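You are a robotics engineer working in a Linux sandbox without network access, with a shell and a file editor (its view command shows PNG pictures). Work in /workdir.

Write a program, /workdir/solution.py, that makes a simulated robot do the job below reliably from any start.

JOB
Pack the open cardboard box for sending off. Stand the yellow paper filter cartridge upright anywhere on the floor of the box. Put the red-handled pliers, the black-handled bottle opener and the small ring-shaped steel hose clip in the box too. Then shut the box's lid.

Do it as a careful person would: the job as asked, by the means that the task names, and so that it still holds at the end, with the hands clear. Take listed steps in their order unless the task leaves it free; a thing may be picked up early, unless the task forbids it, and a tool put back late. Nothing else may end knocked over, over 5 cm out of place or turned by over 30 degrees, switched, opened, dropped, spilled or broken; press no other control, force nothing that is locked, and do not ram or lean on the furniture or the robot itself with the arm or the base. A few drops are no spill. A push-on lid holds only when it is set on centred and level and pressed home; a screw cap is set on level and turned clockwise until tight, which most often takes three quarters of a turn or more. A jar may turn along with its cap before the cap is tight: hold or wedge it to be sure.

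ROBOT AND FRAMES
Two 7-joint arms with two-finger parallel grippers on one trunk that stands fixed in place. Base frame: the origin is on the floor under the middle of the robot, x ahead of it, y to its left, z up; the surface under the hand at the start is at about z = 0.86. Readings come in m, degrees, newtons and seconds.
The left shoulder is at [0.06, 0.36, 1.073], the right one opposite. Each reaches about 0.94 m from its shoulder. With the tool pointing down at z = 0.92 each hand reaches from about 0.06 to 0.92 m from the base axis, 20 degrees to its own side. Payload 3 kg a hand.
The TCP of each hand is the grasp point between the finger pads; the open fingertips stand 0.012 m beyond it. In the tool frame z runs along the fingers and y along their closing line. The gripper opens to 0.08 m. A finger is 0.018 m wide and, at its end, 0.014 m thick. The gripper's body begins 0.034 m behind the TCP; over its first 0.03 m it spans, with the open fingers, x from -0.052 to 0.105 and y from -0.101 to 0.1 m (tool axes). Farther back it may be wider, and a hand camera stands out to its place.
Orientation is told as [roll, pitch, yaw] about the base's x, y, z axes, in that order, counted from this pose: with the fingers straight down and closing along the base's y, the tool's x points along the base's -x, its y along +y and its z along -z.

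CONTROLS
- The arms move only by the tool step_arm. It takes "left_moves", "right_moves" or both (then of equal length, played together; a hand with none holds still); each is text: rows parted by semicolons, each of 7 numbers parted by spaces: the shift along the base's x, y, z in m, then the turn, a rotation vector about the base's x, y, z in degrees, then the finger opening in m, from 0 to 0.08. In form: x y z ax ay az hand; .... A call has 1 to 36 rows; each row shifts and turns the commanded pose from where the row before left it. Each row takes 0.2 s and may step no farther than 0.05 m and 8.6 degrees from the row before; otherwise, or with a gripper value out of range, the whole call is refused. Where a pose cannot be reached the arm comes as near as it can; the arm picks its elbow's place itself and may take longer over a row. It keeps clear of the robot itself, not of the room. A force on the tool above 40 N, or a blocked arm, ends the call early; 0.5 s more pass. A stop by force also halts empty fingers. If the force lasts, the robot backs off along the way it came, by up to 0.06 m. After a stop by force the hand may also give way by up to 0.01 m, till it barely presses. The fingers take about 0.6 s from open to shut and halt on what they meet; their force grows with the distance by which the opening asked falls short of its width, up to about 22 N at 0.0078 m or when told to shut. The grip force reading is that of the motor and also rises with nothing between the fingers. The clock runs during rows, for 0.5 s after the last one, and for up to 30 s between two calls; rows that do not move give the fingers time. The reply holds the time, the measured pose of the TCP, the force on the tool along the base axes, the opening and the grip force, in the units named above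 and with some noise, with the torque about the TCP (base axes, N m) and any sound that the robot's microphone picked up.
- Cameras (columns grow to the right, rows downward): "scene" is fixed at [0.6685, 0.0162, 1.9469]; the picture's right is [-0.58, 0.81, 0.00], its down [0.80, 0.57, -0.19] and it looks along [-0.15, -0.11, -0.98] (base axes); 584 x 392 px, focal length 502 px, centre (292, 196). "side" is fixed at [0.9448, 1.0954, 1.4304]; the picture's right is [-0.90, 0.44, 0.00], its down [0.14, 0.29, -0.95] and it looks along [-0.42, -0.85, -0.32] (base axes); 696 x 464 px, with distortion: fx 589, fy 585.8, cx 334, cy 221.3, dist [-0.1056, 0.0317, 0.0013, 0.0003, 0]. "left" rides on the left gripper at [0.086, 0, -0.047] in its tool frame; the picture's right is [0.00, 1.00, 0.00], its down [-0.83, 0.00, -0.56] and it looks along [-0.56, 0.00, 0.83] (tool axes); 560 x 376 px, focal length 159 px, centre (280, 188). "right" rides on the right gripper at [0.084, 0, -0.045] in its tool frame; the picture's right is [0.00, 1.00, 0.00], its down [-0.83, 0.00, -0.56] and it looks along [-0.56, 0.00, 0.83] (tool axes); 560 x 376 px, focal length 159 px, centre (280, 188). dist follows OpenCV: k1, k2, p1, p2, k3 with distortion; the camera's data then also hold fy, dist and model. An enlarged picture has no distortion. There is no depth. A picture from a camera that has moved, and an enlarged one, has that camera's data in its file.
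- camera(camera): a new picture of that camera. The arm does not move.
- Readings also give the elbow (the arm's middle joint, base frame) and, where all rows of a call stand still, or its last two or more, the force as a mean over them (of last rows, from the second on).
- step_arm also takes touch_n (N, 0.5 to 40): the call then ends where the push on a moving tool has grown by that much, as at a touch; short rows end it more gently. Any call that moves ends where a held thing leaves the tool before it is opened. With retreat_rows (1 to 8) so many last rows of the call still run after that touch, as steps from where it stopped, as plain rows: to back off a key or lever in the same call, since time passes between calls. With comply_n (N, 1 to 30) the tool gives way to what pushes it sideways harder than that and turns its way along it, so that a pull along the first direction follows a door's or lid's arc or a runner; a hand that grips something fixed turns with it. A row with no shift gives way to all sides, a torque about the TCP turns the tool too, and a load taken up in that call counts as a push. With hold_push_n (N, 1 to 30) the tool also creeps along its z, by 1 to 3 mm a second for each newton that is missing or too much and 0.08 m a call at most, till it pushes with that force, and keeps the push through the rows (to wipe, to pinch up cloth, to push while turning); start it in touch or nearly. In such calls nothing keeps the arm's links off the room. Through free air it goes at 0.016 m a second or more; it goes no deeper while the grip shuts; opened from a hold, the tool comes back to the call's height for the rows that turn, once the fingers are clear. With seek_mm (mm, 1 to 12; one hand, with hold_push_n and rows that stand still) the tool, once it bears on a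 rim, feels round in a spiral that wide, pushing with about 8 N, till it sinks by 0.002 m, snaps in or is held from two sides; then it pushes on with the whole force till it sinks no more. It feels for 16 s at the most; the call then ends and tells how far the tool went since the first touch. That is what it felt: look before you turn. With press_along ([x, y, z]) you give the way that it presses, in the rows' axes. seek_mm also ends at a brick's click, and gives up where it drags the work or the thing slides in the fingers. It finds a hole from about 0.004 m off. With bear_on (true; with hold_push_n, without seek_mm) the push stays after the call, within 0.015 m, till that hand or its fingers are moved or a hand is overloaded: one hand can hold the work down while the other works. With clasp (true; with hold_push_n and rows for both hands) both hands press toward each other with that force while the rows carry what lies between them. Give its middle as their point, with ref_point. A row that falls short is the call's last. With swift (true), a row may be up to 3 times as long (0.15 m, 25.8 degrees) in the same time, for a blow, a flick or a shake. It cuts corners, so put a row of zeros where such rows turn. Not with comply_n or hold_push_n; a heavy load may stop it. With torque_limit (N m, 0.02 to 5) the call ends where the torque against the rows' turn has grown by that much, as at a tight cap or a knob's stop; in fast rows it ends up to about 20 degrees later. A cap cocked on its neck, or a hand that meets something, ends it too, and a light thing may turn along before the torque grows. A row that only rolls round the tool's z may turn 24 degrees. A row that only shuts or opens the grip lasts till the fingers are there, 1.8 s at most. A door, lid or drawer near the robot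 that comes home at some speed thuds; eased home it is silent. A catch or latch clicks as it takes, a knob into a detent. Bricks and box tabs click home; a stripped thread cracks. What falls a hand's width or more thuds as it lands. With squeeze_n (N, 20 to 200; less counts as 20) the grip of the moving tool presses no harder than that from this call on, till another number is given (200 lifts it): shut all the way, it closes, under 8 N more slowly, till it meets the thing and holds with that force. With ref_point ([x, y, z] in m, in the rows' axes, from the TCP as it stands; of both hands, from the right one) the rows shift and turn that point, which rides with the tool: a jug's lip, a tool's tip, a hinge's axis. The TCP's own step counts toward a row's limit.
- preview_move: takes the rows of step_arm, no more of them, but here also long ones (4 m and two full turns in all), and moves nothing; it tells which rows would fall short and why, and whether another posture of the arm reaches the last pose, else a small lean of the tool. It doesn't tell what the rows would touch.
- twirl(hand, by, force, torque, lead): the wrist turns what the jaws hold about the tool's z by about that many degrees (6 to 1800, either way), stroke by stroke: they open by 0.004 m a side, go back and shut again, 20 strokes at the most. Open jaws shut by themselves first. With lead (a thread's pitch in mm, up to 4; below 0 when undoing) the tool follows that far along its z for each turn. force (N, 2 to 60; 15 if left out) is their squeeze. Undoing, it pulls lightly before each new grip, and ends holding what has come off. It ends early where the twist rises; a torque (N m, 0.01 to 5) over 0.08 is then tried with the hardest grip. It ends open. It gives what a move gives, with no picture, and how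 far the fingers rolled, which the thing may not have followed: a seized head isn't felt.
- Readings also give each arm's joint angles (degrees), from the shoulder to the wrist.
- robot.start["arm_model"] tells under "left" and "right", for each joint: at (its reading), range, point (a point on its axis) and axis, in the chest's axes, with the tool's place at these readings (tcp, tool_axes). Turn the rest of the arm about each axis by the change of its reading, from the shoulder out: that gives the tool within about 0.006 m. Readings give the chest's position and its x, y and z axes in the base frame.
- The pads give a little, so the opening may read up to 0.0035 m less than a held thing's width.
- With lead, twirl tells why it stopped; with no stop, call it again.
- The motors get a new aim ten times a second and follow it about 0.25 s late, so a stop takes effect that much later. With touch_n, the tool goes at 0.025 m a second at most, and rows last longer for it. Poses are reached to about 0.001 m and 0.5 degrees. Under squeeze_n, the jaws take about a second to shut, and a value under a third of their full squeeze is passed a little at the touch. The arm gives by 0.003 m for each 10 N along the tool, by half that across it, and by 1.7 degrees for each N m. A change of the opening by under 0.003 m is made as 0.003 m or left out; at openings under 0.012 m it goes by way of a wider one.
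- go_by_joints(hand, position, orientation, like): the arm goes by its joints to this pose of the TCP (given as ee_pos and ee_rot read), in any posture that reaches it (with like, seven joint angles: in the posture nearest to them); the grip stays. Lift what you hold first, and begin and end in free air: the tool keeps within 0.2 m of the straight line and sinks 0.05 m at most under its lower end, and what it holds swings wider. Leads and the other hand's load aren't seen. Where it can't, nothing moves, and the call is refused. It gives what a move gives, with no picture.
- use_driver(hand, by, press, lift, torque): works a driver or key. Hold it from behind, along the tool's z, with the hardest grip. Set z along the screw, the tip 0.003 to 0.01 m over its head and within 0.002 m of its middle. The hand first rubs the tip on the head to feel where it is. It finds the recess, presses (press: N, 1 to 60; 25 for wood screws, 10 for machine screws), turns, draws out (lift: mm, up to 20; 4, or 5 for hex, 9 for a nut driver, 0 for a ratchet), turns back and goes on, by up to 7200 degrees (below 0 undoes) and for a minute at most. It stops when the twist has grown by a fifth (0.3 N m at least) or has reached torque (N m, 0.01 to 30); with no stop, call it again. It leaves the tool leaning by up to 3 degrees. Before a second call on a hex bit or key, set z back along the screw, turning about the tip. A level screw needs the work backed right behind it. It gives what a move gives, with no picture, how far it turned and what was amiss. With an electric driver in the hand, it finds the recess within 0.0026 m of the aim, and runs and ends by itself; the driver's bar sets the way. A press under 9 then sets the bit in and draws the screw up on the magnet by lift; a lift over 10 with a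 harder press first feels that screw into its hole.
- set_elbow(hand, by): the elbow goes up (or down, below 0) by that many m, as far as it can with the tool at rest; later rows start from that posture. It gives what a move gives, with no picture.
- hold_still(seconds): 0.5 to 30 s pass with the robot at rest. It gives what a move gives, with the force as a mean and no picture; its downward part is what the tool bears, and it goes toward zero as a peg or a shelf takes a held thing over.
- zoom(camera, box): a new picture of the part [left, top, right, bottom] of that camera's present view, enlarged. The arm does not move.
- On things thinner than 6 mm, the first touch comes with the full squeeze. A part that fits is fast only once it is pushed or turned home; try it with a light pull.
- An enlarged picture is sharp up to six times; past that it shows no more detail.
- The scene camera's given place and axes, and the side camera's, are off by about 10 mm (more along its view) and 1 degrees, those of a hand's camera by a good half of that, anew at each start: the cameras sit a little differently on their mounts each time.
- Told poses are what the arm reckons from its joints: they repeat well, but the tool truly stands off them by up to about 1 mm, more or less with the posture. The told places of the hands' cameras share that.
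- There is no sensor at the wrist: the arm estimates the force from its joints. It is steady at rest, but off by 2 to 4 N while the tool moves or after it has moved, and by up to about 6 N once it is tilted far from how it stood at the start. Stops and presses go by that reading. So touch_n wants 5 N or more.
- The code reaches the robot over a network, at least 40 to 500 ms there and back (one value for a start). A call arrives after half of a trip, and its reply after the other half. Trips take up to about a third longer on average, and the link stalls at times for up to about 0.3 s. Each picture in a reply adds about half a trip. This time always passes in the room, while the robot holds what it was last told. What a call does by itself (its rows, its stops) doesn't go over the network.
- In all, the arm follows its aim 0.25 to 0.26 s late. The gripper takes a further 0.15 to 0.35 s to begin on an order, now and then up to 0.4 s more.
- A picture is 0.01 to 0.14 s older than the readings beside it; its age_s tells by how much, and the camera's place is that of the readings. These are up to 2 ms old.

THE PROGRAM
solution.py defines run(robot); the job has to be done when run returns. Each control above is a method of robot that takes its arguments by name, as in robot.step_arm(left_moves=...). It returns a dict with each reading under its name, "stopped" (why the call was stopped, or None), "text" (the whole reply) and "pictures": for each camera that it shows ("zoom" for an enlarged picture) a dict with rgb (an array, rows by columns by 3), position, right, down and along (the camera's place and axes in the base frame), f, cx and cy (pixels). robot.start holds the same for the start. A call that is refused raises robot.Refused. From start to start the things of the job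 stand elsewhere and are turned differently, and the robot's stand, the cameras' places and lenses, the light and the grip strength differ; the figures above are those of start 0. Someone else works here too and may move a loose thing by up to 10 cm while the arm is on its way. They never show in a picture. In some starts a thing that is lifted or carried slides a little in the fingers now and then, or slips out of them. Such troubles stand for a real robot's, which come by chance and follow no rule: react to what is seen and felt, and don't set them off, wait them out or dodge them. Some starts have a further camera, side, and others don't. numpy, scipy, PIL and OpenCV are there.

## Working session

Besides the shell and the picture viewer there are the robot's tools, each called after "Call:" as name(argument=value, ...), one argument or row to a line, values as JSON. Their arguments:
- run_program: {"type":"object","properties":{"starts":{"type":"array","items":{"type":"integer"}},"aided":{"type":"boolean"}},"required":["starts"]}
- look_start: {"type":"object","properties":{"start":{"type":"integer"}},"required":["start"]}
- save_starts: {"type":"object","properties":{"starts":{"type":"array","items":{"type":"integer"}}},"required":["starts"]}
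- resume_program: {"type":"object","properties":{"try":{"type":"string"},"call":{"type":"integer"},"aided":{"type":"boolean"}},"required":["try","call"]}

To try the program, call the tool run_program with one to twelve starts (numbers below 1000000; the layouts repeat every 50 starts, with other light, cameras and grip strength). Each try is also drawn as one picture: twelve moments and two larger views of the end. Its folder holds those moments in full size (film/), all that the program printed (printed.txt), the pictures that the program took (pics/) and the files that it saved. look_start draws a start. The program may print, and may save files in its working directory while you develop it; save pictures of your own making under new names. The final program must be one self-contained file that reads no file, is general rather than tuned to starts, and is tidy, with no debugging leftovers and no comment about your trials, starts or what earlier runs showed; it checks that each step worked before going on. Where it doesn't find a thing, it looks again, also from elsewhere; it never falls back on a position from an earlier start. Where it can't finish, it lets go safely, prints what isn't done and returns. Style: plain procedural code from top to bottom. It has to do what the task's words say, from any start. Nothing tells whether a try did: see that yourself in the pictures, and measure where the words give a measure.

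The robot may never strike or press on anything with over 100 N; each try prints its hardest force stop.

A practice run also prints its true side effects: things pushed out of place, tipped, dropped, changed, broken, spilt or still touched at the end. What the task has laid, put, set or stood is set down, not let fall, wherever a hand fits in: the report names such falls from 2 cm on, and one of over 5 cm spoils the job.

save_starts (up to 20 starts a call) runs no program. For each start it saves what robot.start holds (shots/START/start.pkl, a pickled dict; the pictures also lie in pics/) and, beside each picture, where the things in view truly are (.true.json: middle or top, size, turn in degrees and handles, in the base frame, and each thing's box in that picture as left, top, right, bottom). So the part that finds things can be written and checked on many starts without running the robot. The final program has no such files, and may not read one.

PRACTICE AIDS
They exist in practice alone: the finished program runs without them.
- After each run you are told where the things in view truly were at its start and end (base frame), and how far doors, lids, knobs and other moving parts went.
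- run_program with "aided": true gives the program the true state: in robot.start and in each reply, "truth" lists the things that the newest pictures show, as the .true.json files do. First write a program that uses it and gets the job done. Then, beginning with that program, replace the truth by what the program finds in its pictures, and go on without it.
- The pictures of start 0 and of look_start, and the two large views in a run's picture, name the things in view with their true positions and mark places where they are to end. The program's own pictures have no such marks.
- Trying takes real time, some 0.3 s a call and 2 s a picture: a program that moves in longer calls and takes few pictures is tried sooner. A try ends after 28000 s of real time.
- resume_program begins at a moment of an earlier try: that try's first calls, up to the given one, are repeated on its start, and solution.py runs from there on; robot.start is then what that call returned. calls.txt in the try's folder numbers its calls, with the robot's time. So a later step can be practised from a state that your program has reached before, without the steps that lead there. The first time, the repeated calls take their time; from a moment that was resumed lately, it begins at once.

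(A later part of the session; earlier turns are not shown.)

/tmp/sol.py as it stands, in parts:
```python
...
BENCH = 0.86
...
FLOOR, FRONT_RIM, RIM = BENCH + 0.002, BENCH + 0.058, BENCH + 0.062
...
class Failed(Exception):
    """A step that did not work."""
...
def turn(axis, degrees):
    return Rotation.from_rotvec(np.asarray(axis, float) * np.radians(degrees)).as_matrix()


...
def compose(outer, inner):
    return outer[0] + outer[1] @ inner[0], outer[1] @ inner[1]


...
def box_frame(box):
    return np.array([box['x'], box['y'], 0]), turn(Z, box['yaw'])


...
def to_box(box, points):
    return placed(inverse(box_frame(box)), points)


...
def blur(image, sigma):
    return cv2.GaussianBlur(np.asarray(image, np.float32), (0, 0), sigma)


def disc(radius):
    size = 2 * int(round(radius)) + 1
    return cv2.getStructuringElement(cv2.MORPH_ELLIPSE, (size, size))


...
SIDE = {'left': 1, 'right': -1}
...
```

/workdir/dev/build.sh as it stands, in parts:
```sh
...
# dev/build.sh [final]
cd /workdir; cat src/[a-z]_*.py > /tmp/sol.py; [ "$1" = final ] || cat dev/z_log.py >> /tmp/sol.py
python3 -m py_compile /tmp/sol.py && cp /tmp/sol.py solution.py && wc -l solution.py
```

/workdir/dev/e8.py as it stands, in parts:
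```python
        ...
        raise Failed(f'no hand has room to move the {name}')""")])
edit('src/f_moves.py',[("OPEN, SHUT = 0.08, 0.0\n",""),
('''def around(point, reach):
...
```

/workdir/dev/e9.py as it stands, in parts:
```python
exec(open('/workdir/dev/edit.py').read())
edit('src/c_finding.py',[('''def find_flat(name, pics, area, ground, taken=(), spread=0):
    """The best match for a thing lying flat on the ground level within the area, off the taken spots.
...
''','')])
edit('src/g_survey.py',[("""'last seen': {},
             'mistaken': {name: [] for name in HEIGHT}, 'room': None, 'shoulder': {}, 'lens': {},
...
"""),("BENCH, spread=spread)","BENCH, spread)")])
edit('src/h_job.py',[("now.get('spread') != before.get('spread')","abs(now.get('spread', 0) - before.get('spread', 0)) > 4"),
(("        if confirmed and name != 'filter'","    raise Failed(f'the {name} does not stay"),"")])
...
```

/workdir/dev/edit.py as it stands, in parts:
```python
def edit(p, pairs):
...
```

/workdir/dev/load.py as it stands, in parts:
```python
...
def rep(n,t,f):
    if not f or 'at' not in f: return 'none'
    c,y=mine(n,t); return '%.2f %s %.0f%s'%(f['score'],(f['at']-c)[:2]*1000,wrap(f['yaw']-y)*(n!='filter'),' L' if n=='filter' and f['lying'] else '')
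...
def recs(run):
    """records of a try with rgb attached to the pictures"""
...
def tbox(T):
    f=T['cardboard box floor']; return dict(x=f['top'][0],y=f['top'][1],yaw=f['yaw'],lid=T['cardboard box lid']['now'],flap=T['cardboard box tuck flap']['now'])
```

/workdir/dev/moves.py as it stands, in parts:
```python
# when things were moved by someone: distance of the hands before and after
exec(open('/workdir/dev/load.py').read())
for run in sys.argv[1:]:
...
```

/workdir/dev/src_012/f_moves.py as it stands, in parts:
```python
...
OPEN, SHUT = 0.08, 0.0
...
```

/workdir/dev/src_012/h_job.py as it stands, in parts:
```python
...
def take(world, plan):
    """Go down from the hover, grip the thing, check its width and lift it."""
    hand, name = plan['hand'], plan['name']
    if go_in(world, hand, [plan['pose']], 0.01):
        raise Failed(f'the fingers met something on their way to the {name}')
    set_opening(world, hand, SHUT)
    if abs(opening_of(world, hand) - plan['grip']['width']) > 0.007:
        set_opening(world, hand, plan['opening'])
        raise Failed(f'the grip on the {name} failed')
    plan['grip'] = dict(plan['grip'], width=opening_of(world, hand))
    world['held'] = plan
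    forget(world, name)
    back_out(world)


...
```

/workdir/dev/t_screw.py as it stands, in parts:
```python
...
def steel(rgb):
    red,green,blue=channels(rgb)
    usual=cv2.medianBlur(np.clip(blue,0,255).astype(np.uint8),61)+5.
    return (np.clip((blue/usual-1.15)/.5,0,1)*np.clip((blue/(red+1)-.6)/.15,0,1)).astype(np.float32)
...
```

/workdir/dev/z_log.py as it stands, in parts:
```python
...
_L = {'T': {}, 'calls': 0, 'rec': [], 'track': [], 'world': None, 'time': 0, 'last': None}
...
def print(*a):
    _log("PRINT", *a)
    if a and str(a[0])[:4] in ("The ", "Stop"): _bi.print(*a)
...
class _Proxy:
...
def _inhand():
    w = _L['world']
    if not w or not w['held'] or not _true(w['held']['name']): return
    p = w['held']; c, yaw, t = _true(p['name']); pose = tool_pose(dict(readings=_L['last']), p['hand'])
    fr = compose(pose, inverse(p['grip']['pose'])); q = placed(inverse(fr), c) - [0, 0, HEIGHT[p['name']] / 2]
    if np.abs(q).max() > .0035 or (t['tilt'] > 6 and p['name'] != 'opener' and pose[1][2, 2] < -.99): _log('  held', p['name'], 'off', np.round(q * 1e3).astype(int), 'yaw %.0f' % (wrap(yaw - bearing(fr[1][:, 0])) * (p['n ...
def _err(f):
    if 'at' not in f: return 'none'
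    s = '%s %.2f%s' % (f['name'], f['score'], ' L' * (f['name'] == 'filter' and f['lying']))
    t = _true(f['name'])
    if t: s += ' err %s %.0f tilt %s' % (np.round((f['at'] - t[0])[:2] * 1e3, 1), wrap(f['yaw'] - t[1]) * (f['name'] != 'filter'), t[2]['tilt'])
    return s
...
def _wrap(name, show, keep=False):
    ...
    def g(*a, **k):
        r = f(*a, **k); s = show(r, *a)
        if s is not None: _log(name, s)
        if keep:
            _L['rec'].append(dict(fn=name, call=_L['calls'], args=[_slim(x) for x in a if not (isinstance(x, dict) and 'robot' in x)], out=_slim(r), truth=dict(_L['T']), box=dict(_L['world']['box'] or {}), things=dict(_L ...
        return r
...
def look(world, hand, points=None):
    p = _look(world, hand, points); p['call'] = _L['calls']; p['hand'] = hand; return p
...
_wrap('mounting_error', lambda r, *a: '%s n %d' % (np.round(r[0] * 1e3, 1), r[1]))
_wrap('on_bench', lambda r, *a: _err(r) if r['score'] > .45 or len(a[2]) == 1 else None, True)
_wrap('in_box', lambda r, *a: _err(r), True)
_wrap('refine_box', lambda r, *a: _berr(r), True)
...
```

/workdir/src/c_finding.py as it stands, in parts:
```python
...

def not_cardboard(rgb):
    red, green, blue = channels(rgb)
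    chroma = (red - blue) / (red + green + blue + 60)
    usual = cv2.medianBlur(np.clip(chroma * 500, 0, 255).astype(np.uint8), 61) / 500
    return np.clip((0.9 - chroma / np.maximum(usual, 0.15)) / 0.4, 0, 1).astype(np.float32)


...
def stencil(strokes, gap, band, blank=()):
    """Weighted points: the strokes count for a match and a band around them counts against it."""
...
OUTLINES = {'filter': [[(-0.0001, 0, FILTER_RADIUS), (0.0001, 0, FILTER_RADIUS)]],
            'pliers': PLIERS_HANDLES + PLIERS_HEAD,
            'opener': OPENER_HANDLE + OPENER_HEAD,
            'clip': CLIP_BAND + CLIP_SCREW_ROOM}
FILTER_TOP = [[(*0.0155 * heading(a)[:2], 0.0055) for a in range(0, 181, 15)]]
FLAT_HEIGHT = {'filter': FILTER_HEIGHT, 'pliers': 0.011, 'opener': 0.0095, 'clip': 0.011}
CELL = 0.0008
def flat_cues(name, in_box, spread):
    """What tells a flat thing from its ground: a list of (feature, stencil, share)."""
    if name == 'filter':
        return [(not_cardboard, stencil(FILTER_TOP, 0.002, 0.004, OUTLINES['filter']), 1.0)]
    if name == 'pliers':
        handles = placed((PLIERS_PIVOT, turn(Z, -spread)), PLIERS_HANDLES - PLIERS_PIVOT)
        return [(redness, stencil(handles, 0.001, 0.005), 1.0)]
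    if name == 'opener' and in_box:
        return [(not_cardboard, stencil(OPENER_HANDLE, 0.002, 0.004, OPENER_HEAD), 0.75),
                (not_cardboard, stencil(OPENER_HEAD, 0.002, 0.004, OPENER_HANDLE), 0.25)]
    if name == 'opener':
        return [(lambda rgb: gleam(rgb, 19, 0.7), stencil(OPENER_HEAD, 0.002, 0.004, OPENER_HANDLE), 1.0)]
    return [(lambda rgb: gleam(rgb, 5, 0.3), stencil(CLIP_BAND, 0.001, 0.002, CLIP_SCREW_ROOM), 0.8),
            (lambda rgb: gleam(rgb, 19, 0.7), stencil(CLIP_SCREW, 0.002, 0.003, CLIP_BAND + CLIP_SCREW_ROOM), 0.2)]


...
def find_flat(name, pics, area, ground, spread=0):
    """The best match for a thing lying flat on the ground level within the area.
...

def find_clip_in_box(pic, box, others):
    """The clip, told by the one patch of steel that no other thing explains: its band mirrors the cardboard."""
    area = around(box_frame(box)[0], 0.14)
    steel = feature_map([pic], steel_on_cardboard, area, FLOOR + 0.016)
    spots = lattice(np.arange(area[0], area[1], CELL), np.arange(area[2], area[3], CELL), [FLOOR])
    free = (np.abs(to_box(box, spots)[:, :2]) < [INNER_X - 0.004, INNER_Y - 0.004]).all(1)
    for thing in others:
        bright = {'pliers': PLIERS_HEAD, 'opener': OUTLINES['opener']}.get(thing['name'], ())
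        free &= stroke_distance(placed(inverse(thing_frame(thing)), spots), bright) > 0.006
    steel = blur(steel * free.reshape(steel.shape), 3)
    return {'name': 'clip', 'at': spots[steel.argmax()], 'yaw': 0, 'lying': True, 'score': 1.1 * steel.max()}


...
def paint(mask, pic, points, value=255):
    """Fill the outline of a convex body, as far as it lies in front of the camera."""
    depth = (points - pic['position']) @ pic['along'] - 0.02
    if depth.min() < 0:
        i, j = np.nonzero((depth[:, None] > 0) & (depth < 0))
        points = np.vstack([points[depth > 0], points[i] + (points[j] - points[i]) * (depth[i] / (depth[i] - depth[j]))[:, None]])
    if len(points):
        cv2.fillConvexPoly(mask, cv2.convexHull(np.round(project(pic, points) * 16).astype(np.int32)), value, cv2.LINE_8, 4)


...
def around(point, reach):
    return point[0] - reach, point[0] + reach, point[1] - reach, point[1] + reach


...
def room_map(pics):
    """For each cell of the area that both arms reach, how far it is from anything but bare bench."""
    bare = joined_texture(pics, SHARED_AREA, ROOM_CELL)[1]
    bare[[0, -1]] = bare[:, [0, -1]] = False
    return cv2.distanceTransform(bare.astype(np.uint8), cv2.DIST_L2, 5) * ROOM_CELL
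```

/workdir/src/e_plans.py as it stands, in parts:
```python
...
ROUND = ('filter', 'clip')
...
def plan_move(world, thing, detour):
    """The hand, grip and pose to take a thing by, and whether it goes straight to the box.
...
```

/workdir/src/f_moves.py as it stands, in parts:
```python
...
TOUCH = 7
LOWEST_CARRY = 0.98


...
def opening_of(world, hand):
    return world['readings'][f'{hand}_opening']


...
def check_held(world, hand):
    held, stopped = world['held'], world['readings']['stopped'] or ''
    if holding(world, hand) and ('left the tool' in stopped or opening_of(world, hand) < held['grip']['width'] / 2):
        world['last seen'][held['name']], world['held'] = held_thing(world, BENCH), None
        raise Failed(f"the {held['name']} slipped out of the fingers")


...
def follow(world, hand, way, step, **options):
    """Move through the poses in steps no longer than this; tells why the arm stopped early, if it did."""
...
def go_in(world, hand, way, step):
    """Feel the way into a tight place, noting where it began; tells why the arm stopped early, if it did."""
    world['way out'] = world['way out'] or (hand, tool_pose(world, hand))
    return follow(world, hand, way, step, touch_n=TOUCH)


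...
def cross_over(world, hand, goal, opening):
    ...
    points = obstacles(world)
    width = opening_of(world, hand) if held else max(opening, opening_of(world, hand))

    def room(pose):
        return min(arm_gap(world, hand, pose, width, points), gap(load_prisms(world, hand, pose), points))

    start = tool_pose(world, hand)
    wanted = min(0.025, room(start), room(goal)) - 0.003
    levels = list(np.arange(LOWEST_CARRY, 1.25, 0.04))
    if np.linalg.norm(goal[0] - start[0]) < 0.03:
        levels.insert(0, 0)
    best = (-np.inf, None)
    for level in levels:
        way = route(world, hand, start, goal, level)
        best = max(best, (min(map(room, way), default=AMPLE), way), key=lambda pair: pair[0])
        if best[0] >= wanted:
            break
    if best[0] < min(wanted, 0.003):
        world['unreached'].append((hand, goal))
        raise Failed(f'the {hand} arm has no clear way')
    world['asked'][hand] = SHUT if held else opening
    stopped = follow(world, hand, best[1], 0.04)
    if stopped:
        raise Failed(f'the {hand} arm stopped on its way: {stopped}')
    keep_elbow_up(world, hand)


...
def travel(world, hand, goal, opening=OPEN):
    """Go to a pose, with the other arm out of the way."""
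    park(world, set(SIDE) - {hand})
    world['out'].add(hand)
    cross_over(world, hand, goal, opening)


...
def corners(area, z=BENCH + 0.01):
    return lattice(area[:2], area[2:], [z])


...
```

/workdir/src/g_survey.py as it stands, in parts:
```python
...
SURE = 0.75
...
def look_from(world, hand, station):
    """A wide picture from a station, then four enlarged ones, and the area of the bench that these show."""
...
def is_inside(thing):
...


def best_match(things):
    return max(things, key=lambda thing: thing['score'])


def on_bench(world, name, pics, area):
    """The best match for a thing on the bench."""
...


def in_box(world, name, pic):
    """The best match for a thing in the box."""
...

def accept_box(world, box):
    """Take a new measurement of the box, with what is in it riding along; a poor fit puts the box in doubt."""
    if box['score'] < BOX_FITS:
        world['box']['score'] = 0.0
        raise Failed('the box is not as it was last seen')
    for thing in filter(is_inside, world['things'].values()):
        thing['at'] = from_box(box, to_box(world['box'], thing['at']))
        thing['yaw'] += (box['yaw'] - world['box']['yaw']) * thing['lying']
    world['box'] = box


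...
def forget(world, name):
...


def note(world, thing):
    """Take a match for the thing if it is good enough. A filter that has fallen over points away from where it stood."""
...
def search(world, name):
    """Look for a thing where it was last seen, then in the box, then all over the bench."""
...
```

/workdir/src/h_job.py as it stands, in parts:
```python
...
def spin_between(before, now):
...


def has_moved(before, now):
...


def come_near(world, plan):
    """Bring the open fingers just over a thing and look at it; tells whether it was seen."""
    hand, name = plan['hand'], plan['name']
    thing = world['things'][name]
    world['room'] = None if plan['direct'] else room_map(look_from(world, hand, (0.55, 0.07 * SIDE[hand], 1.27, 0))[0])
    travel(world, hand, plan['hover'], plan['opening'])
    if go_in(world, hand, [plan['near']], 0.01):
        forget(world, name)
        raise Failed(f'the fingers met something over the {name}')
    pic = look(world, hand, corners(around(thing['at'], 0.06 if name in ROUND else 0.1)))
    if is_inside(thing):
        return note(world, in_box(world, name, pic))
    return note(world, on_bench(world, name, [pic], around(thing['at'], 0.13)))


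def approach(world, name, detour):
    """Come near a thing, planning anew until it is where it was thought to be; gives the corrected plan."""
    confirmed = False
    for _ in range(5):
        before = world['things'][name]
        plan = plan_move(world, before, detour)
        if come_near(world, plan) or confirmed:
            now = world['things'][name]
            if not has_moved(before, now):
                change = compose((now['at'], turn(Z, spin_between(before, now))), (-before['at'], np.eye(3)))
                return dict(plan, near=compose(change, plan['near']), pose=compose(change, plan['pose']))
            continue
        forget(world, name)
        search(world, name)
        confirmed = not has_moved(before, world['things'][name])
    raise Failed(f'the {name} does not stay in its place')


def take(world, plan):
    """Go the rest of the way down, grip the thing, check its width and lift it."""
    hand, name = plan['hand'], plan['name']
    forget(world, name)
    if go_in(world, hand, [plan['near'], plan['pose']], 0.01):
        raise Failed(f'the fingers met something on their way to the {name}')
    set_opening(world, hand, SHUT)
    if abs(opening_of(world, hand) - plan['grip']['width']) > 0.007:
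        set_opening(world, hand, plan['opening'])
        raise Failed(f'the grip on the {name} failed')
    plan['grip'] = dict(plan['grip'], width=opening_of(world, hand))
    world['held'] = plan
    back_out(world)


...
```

View /workdir/dev/m.png

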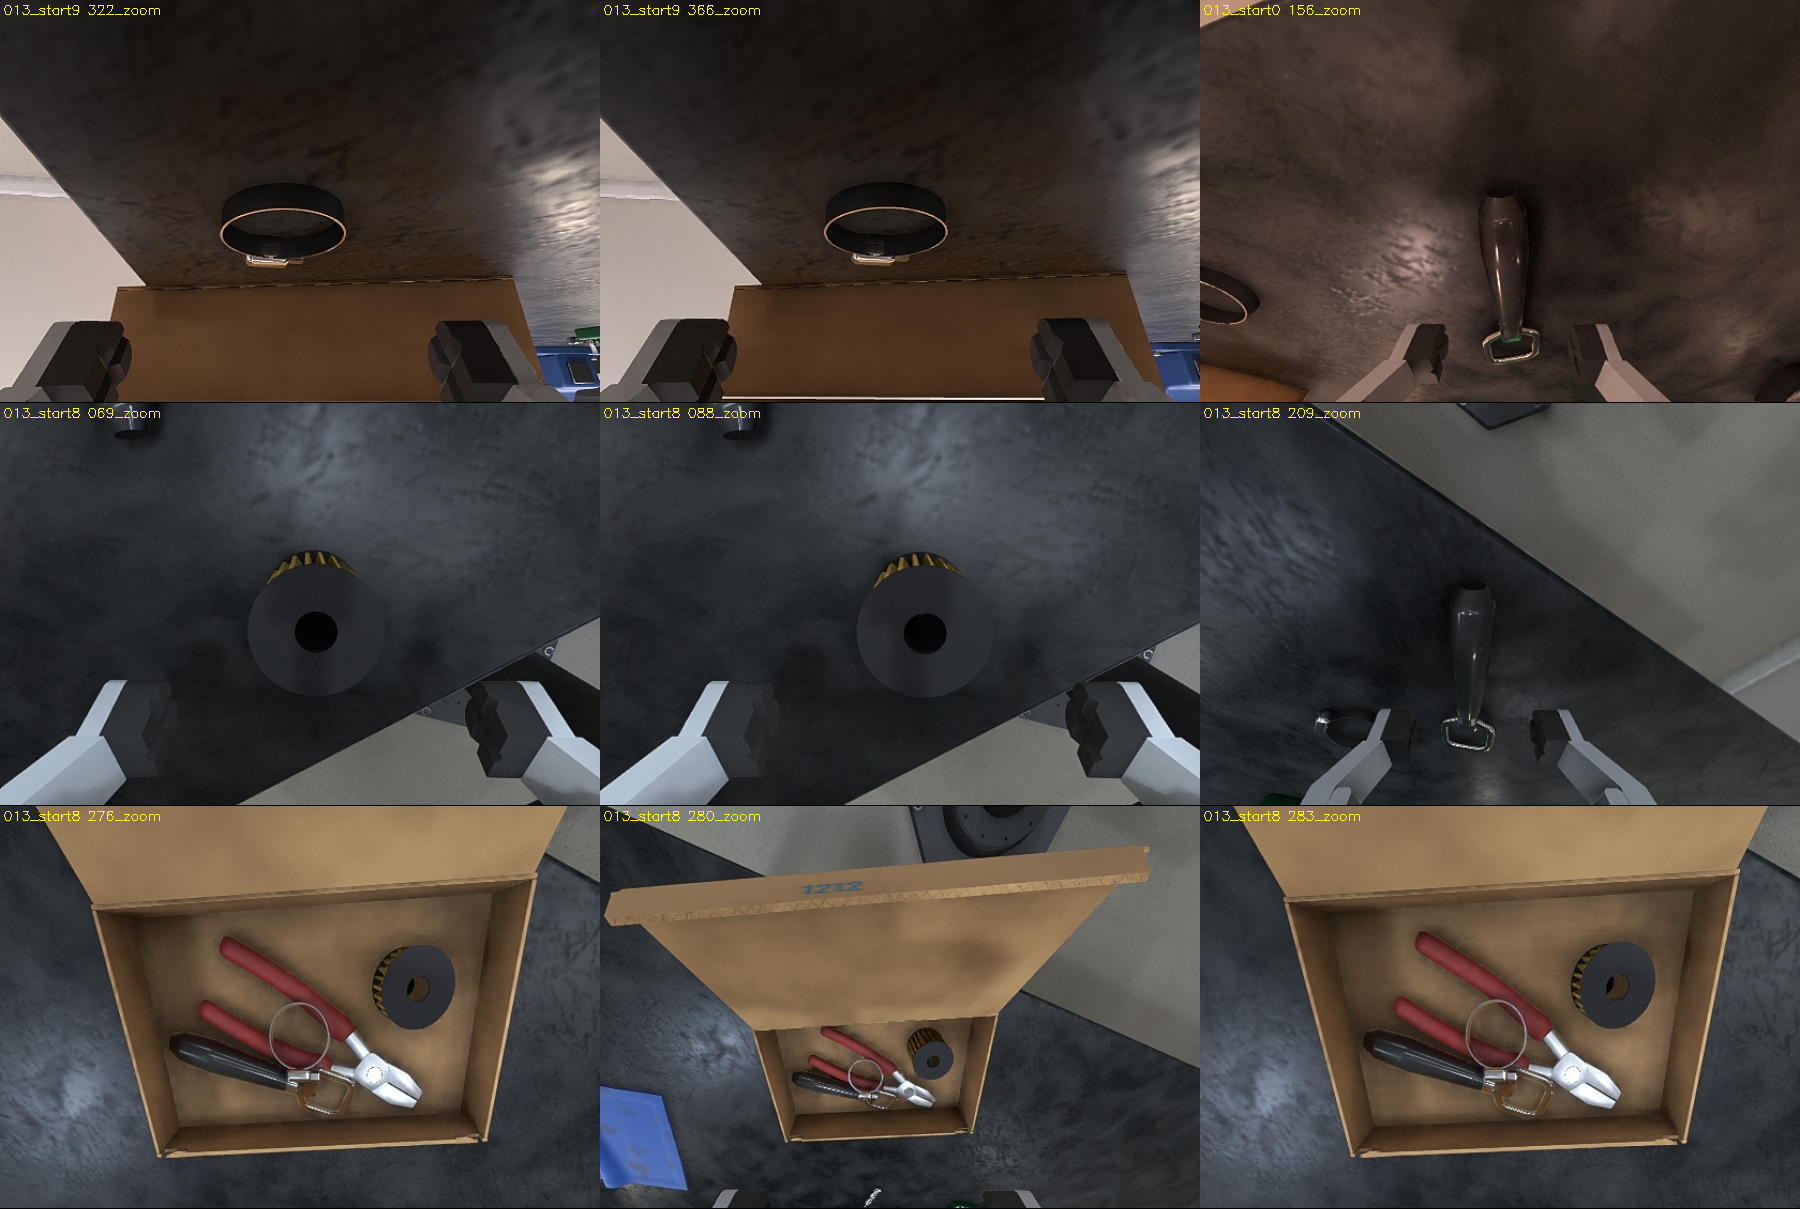

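```bash
cd /workdir && python3 dev/moves.py 013_start{0,3,4,5,8,9}; cat > dev/e10.py <<'E'
exec(open('/workdir/dev/edit.py').read())
edit('src/c_finding.py',[('''def not_cardboard(''','''def hollow(rgb):
    """Dark spots the size of the filter's bore."""
    light = np.log(blur(rgb.mean(-1), 1) + 12)
    return np.clip(cv2.morphologyEx(light, cv2.MORPH_BLACKHAT, disc(13)) / 0.5, 0, 1)


def not_cardboard('''),
("FLAT_HEIGHT = {","FILTER_BORE = [[(-0.0001, 0, 0.0055), (0.0001, 0, 0.0055)]]\nFLAT_HEIGHT = {"),
("""    if name == 'filter':
        return [(not_cardboard, stencil(FILTER_TOP, 0.002, 0.004, OUTLINES['filter']), 1.0)]
""","""    if name == 'filter' and in_box:
        return [(not_cardboard, stencil(FILTER_TOP, 0.002, 0.004, OUTLINES['filter']), 1.0)]
    if name == 'filter':
        return [(hollow, stencil(FILTER_BORE, 0.003, 0.009), 1.0)]
"""),
('''def find_clip_in_box(pic, box, others):
    """The clip, told by the one patch of steel that no other thing explains: its band mirrors the cardboard."""''',
'''def find_clip_in_box(pic, box, others):
    """The clip, by its band where it lies level on the others, else by a patch of steel that they don't explain."""'''),
("""    return {'name': 'clip', 'at': spots[steel.argmax()], 'yaw': 0, 'lying': True, 'score': 1.1 * steel.max()}
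""","""    band = find_flat('clip', [pic], area, FLOOR + 0.015)
    return best_match([dict(band, at=np.append(band['at'][:2], FLOOR)),
                       dict(band, at=spots[steel.argmax()], score=1.1 * steel.max())])


def best_match(things):
    return max(things, key=lambda thing: thing['score'])
""")])
edit('src/g_survey.py',[('''def best_match(things):
    return max(things, key=lambda thing: thing['score'])


''',''),
('''def accept_box(''','''def close_look(world, hand, thing):
    """The best match for a thing that is thought to be under the hand."""
    name = thing['name']
    pic = look(world, hand, corners(around(thing['at'], 0.08 if name in ROUND else 0.12)))
    if is_inside(thing):
        return in_box(world, name, pic)
    match = on_bench(world, name, [pic], around(thing['at'], 0.18))
    if name == 'filter' and match['score'] < SURE and not thing['lying']:
        return best_match([match, find_flat(name, [pic], around(thing['at'], 0.035), BENCH)])
    return match


def accept_box(''')])
edit('src/h_job.py',[(('def come_near(','def take('),'''def approach(world, name, detour):
    """Bring the open fingers close over a thing, planning anew until it is seen where it was thought to be.

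    It is measured from the hover, and seen to be still there just before the fingers go round it.
    Once a search has found it in the same place, the close looks are no longer needed.
    """
    confirmed = False
    for _ in range(6):
        before = world['things'][name]
        plan = plan_move(world, before, detour)
        hand = plan['hand']
        world['room'] = None if plan['direct'] else room_map(look_from(world, hand, (0.55, 0.07 * SIDE[hand], 1.27, 0))[0])
        travel(world, hand, plan['hover'], plan['opening'])
        if note(world, close_look(world, hand, before)) or confirmed:
            now = world['things'][name]
            if has_moved(before, now):
                continue
            change = compose((now['at'], turn(Z, spin_between(before, now))), (-before['at'], np.eye(3)))
            if not go_in(world, hand, [compose(change, plan['near'])], 0.01):
                last = close_look(world, hand, now)
                if confirmed or (last['score'] > 0.3 and np.linalg.norm(last['at'] - now['at']) < 0.016):
                    return dict(plan, pose=compose(change, plan['pose']))
        forget(world, name)
        search(world, name)
        confirmed = not has_moved(before, world['things'][name])
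    raise Failed(f'the {name} does not stay in its place')


'''),
("[plan['near'], plan['pose']]","[plan['pose']]"),
("""    plan['grip'] = dict(plan['grip'], width=opening_of(world, hand))
    world['held'] = plan
""","""    world['held'] = dict(plan, grip=dict(plan['grip'], width=opening_of(world, hand)))
    world['asked'][hand] = opening_of(world, hand) - SQUEEZE
""")])
edit('src/f_moves.py',[("LOWEST_CARRY = 0.98\n","LOWEST_CARRY = 0.94\n# A held thing is gripped only so far, so that the fingers don't snap shut and flick it away if it slips.\nSQUEEZE = 0.0055\n"),
("opening_of(world, hand) < held['grip']['width'] / 2)","opening_of(world, hand) < held['grip']['width'] - 0.8 * SQUEEZE)"),
("""    world['asked'][hand] = SHUT if held else opening
    stopped = follow(world, hand, best[1], 0.04)
""","""    if not held:
        world['asked'][hand] = opening
    stopped = follow(world, hand, best[1], 0.016 if held else 0.04)
"""),("np.arange(LOWEST_CARRY, 1.25, 0.04)","np.arange(LOWEST_CARRY, 1.25, 0.03)")])
edit('dev/z_log.py',[("_wrap('in_box',","_wrap('close_look', lambda r, *a: _err(r), True)\n_wrap('in_box',"),("if r['score'] > .45 or len(a[2]) == 1 else None","if r['score'] > .45 and len(a[2]) > 1 or a[3][1] - a[3][0] > .37 and len(a[2]) == 1 else None"),
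("'op', _L['last'][p['hand'] + '_opening'],","'op', _L['last'][p['hand'] + '_opening'], 'F', _L['last'][p['hand'] + '_grasp_force'],"),("t['tilt'] > 6 and","t['tilt'] > 8 and")])
E
python3 dev/e10.py && dev/build.sh && cat > dev/t_close.py <<'E'
exec(open('/workdir/dev/load.py').read())
for run in sys.argv[1:]:
    D=recs(run); o=[]; seen=set()
    for r in D['rec']:
        if r['fn']=='on_bench' and r['args'][0]=='filter' and len(r['args'][1])==1 and r['args'][1][0]['position'][2]<1.1 and r['truth']['filter']['tilt'] in (0,180):
            pic=D['fill'](r['args'][1][0]); t=r['truth']['filter']; c=np.array(t['centre']); k=tuple(np.round(pic['position'],2))
            if k in seen: continue
            seen.add(k)
            f=find_flat('filter',[pic],around(c,.035),BENCH); g=find_flat('filter',[pic],around(c+[.06,0,0],.035),BENCH)
            o.append('F %.2f: %s (off %.2f)'%(r['out']['score'],rep('filter',t,f),g['score']))
    seen=set()
    for r in D['rec']:
        if r['fn']=='in_box' and r['args'][0] in ('opener','clip') and 'clip' in r['truth']:
            T=r['truth']; inb=np.abs(to_box(tbox(T),T['clip']['centre'])[:2]).max()<.12
            if inb in seen: continue
            seen.add(inb); pic=D['fill'](r['args'][1]); th=dict(r['things']); th[r['args'][0]]=r['out']
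            b=find_flat('clip',[pic],around(box_frame(r['box'])[0],.14),FLOOR+.015); f=find_clip_in_box(pic,r['box'],[t for t in th.values() if is_inside(t)])
            o.append('C %s band %.2f all %.2f'%(inb,b['score'],f['score']))
    print(run,' | '.join(o),flush=True)
E
(python3 dev/t_close.py 012_start{0,1,2,3,4,5,6,7} > /tmp/a.txt &  python3 dev/t_close.py 012_start{8,9,10,11} 013_start{0,3,4,5,8,9} > /tmp/b.txt; wait); cat /tmp/a.txt /tmp/b.txt
```

```text
1687 solution.py
012_start0 F 0.00: 0.97 [-1.  -1.4] -0 (off 0.54) | F 0.00: 0.81 [-2.6 -0.3] -0 (off 0.57) | F 0.00: 0.87 [-2.6 -0.6] -0 (off 0.58) | C False band 0.26 all 0.26 | C True band 0.29 all 0.82
012_start1 F 0.92: 0.94 [-0.2 -1.4] -0 (off 0.71) | C False band 0.27 all 0.27 | C True band 0.79 all 0.99
012_start2 F 0.00: 0.97 [-1.   0.2] -0 (off 0.29) | C False band 0.29 all 0.29 | C True band 0.33 all 0.84
012_start3 F 0.00: 0.99 [-0.2  1. ] 0 (off 0.25) | C False band 0.24 all 0.24 | C True band 0.26 all 0.62
012_start4 F 0.93: 0.98 [-0.2 -0.6] -0 (off 0.65) | C False band 0.27 all 0.27 | C True band 0.76 all 0.93
012_start5 F 0.92: 0.96 [-1.4  0.2] -0 (off 0.35) | F 0.92: 0.97 [-1.  -0.6] -0 (off 0.64) | F 0.92: 0.96 [-2.4 -0.5] -0 (off 0.58) | C False band 0.30 all 0.30 | C True band 0.49 all 0.78
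012_start6 F 0.93: 0.95 [-0.2  0.2] 0 (off 0.80) | F 0.92: 0.93 [-1.   0.2] 0 (off 0.43) | C False band 0.28 all 0.41 | C True band 0.86 all 1.04
012_start7 F 0.94: 0.98 [-1.  1.] 0 (off 0.65) | C False band 0.24 all 0.27 | C True band 0.73 all 0.99
012_start8 F 0.00: 0.96 [-0.8 -0.6] -0 (off 0.69)
012_start9 F 0.92: 0.89 [ 0.6 -2.5] 0 (off 0.48) | F 0.00: 0.97 [-1.8  1. ] -0 (off 0.20) | F 0.00: 0.98 [-0.3  1. ] -0 (off 0.23)
012_start10 F 0.91: 0.95 [ 0.1 -1. ] 0 (off 0.69) | C False band 0.25 all 0.25 | C True band 0.25 all 0.88
012_start11 F 0.93: 0.93 [-0.2  1. ] -0 (off 0.36) | C False band 0.28 all 0.28 | C True band 0.71 all 1.02
013_start0 F 0.00: 0.96 [0.6 0.2] -0 (off 0.53) | F 0.77: 0.94 [0.6 0.2] -0 (off 0.55) | C False band 0.25 all 0.25 | C True band 0.68 all 1.03
013_start3 F 0.84: 0.99 [ 0.6 -0.5] 0 (off 0.29) | C False band 0.26 all 0.26 | C True band 0.27 all 0.55
013_start4 F 0.96: 0.98 [-0.2 -1.4] -0 (off 0.20) | C False band 0.26 all 0.74 | C True band 0.72 all 0.89
013_start5 F 0.95: 0.94 [-2.6 -1.4] -0 (off 0.37) | C False band 0.27 all 0.27 | C True band 0.38 all 0.74
013_start8 F 0.00: 0.90 [-1.3  0.2] -0 (off 0.62) | F 0.00: 0.90 [-1.   0.2] -0 (off 0.62) | C False band 0.31 all 0.31 | C True band 0.80 all 0.80
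013_start9 F 0.95: 0.16 [30.9 29.8] 0 (off 0.12) | F 0.77: 0.98 [-0.2  1. ] -0 (off 0.22) | C False band 0.28 all 0.49
```

```bash
cd /workdir; ls; wc -l src/*.py; cat src/a_head.py src/b_pictures.py
```

```text
dev
pics
runs
shots
solution.py
src
start0
  107 src/a_head.py
  135 src/b_pictures.py
  341 src/c_finding.py
  170 src/d_room.py
  196 src/e_plans.py
  193 src/f_moves.py
  196 src/g_survey.py
  247 src/h_job.py
 1585 total
"""Pack a filter cartridge, pliers, a bottle opener and a hose clip into a box and shut its lid.

The hand cameras are calibrated on the bench top, then the box and the things are found by
fitting their shapes to pictures. Each thing is looked at again just before it is gripped and
checked after it is put down. What no arm can take all the way is handed on by way of the bench.
Lengths are in m and angles in degrees. A pose is a pair (position, rotation matrix).
"""
import collections
import contextlib
import itertools

import cv2
import numpy as np
from scipy.optimize import least_squares, minimize
from scipy.spatial.transform import Rotation

X, Y, Z = np.eye(3)
BENCH = 0.86

# The box, in its own frame: x along the hinge, y toward the hinge, z as in the base frame.
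BOX_X, BOX_BACK, BOX_FRONT = 0.118, 0.0715, -0.074
INNER_X, INNER_Y, INNER_FRONT = 0.115, 0.0685, -0.07
FLOOR, FRONT_RIM, RIM = BENCH + 0.002, BENCH + 0.058, BENCH + 0.062
HINGE = np.array([0, 0.0714, BENCH + 0.064])
LID, FLAP, CARD = 0.1385, 0.036, 0.003
LID_X, FLAP_ROOT_X, FLAP_EDGE_X = 0.1145, 0.108, 0.096
FLAP_TUCKED = 100.0

FILTER_RADIUS, FILTER_HEIGHT = 0.022, 0.05
CLIP_RADIUS = 0.0205


class Failed(Exception):
    """A step that did not work."""


class Missing(Failed):
    """A search that found nothing."""


# ---------------------------------------------------------------- geometry

def turn(axis, degrees):
    return Rotation.from_rotvec(np.asarray(axis, float) * np.radians(degrees)).as_matrix()


def heading(degrees):
    return np.array([np.cos(np.radians(degrees)), np.sin(np.radians(degrees)), 0.0])


def bearing(vector):
    return np.degrees(np.arctan2(vector[1], vector[0]))


def wrap(degrees, period=360):
    return (degrees + period / 2) % period - period / 2


def lattice(*axes):
    """All points of a grid, one to a row."""
    return np.stack(np.meshgrid(*axes, indexing='ij'), -1).reshape(-1, len(axes))


def spaced(start, end, step):
    return np.linspace(start, end, int(np.ceil(np.linalg.norm(np.subtract(end, start)) / step)) + 1)


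def compose(outer, inner):
    return outer[0] + outer[1] @ inner[0], outer[1] @ inner[1]


def inverse(pose):
    return -pose[1].T @ pose[0], pose[1].T


def shifted(pose, shift):
    return pose[0] + shift, pose[1]


def placed(pose, points):
    return np.asarray(points) @ pose[1].T + pose[0]


def box_frame(box):
    return np.array([box['x'], box['y'], 0]), turn(Z, box['yaw'])


def from_box(box, points):
    return placed(box_frame(box), points)


def to_box(box, points):
    return placed(inverse(box_frame(box)), points)


def card_direction(degrees):
    """The way, in the box's frame, that a card points which is raised so far from lying shut."""
    return np.array([0, -np.cos(np.radians(degrees)), np.sin(np.radians(degrees))])


def lid_edge(lid):
    return HINGE + LID * card_direction(lid)


def flap_edge(lid, flap):
    return lid_edge(lid) + FLAP * card_direction(lid - flap)


# ---------------------------------------------------------------- pictures

def camera_axes(pic):
    return np.stack([pic['right'], pic['down'], pic['along']], 1)


def remount(pic, error):
    """The picture with its camera's place corrected by a mounting error (shift, rotation vector)."""
    axes = camera_axes(pic)
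    right, down, along = (axes @ Rotation.from_rotvec(error[3:]).as_matrix()).T
    return dict(pic, position=pic['position'] + axes @ error[:3], right=right, down=down, along=along)


def balanced(pic, gains):
    return dict(pic, rgb=np.clip(pic['rgb'] * gains + 0.5, 0, 255).astype(np.uint8))


def project(pic, points):
    local = (np.asarray(points) - pic['position']) @ camera_axes(pic)
    return pic['f'] * local[..., :2] / np.maximum(local[..., 2:], 1e-3) + [pic['cx'] - 0.5, pic['cy'] - 0.5]


def onto_level(pic, pixels, z):
    """Where the rays through these pixels meet the level z."""
    flat = (np.asarray(pixels, float) - [pic['cx'] - 0.5, pic['cy'] - 0.5]) / pic['f']
    rays = flat @ camera_axes(pic)[:, :2].T + pic['along']
    return pic['position'] + rays * (z - pic['position'][2]) / np.minimum(rays[..., 2:], -1e-3)


def plan_view(pic, image, area, z, cell):
    """An image of the picture redrawn from above on the level z, and where it is valid.

    The area is (x0, x1, y0, y1); rows run along x and columns along y.
    """
    xs, ys = np.arange(area[0], area[1], cell), np.arange(area[2], area[3], cell)
    pixels = project(pic, lattice(xs, ys, [z])).reshape(len(xs), len(ys), 2).astype(np.float32)
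    height, width = image.shape[:2]
    valid = ((pixels >= 1) & (pixels <= [width - 2, height - 2])).all(-1)
    shrink = cell * pic['f'] / (pic['position'][2] - z)
    if shrink > 1.3:
        image = cv2.GaussianBlur(image, (0, 0), 0.35 * shrink)
    return cv2.remap(image, pixels, None, cv2.INTER_LINEAR, borderMode=cv2.BORDER_REPLICATE), valid


def log_light(pic):
    return np.log(pic['rgb'].astype(np.float32).mean(-1) + 12)


def blur(image, sigma):
    return cv2.GaussianBlur(np.asarray(image, np.float32), (0, 0), sigma)


def disc(radius):
    size = 2 * int(round(radius)) + 1
    return cv2.getStructuringElement(cv2.MORPH_ELLIPSE, (size, size))


def peak_offset(before, at, after):
    return 0.5 * (before - after) / min(before - 2 * at + after, -1e-9)


# ---------------------------------------------------------------- camera calibration

def grey_gains(pics):
    """The gains for red, green and blue that make the bench top grey."""
    views = [plan_view(pic, pic['rgb'].astype(np.float32), (0.5, 0.72, -0.45, 0.45), BENCH, 0.005) for pic in pics]
    tints = np.log(np.vstack([rgb[valid] for rgb, valid in views]) + 3)
    tints -= tints[:, [1]]
    usual = np.median(tints, 0)
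    for _ in range(3):
        apart = np.linalg.norm(tints - usual, axis=1)
        usual = tints[apart <= max(0.15, np.quantile(apart, 0.2))].mean(0)
    return np.exp(-usual)


def bench_texture(pic, area, cell):
    """The fine pattern of the bench top from above, and where bare bench is seen."""
    light, valid = plan_view(pic, log_light(pic), area, BENCH, cell)
    rgb, _ = plan_view(pic, pic['rgb'].astype(np.float32), area, BENCH, cell)
    slant = np.linalg.norm(lattice(np.arange(area[0], area[1], cell), np.arange(area[2], area[3], cell))
                           - pic['position'][:2], axis=1).reshape(valid.shape) / (pic['position'][2] - BENCH)
    valid &= slant < 1.1
    rgb = blur(rgb, 1)
    pattern = blur(light, 0.8) - blur(light, 5)
    odd = (np.ptp(rgb, axis=-1) > 0.3 * rgb.max(-1) + 5) | (np.abs(pattern) > 0.3) | ~valid
    return np.clip(pattern, -0.15, 0.15), cv2.dilate(odd.astype(np.uint8), disc(3)) == 0


def joined_texture(pics, area, cell):
    pattern, bare = 0, np.False_
    for pic in pics:
        part, seen = bench_texture(pic, area, cell)
        pattern, bare = np.where(seen | ~bare, part, pattern), bare | seen
    return pattern.astype(np.float32), bare


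def bench_matches(first, second, area, reach):
    """Pairs of pixels that show the same spots of the bench in two views.

    A view is a list of pictures from one place; the pixels are those of its first picture.
    """
    cell, half = 0.0015, 16
    a, bare_a = joined_texture(first, area, cell)
    b, bare_b = joined_texture(second, area, cell)
    wide = half + int(reach / cell)
    pairs = []
    for i, j in lattice(np.arange(wide, a.shape[0] - wide, half), np.arange(wide, a.shape[1] - wide, half)):
        patch = np.s_[i - half:i + half + 1, j - half:j + half + 1]
        if not (bare_a[patch].all() and bare_b[patch].all()):
            continue
        fit = cv2.matchTemplate(b[i - wide:i + wide + 1, j - wide:j + wide + 1], a[patch], cv2.TM_CCOEFF_NORMED)
        m, n = np.unravel_index(fit.argmax(), fit.shape)
        if fit[m, n] > 0.45 and 0 < min(m, n) and max(m, n) < len(fit) - 1:
            shift = np.array([m + peak_offset(*fit[m - 1:m + 2, n]), n + peak_offset(*fit[m, n - 1:n + 2])])
            spot = np.array([area[0] + i * cell, area[2] + j * cell, BENCH])
            pairs.append([project(first[0], spot), project(second[0], spot + np.append(shift - wide + half, 0) * cell)])
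    return np.array(pairs).reshape(-1, 2, 2)


def mounting_error(views, area):
    """The camera's mounting error that makes the bench agree between views, and the count that agree."""
    error = np.zeros(6)
    for reach, scales in ((0.027, (0.01, 0.004, 0.002)), (0.006, (0.0006,))):
        links = [(a[0], b[0], bench_matches(*([remount(pic, error) for pic in view] for view in (a, b)), area, reach))
                 for a, b in itertools.combinations(views, 2)]

        def gaps(trial):
            return np.concatenate([onto_level(remount(a, trial), pairs[:, 0], BENCH)
                                   - onto_level(remount(b, trial), pairs[:, 1], BENCH) for a, b, pairs in links])[:, :2]

        for scale in scales:
            error = least_squares(lambda trial: np.append(gaps(trial), trial * np.repeat([0.03, 0.02], 3)), error,
                                  loss='cauchy', f_scale=scale, x_scale=0.01).x
    return error, int((np.linalg.norm(gaps(error), axis=1) < 0.0012).sum())
```

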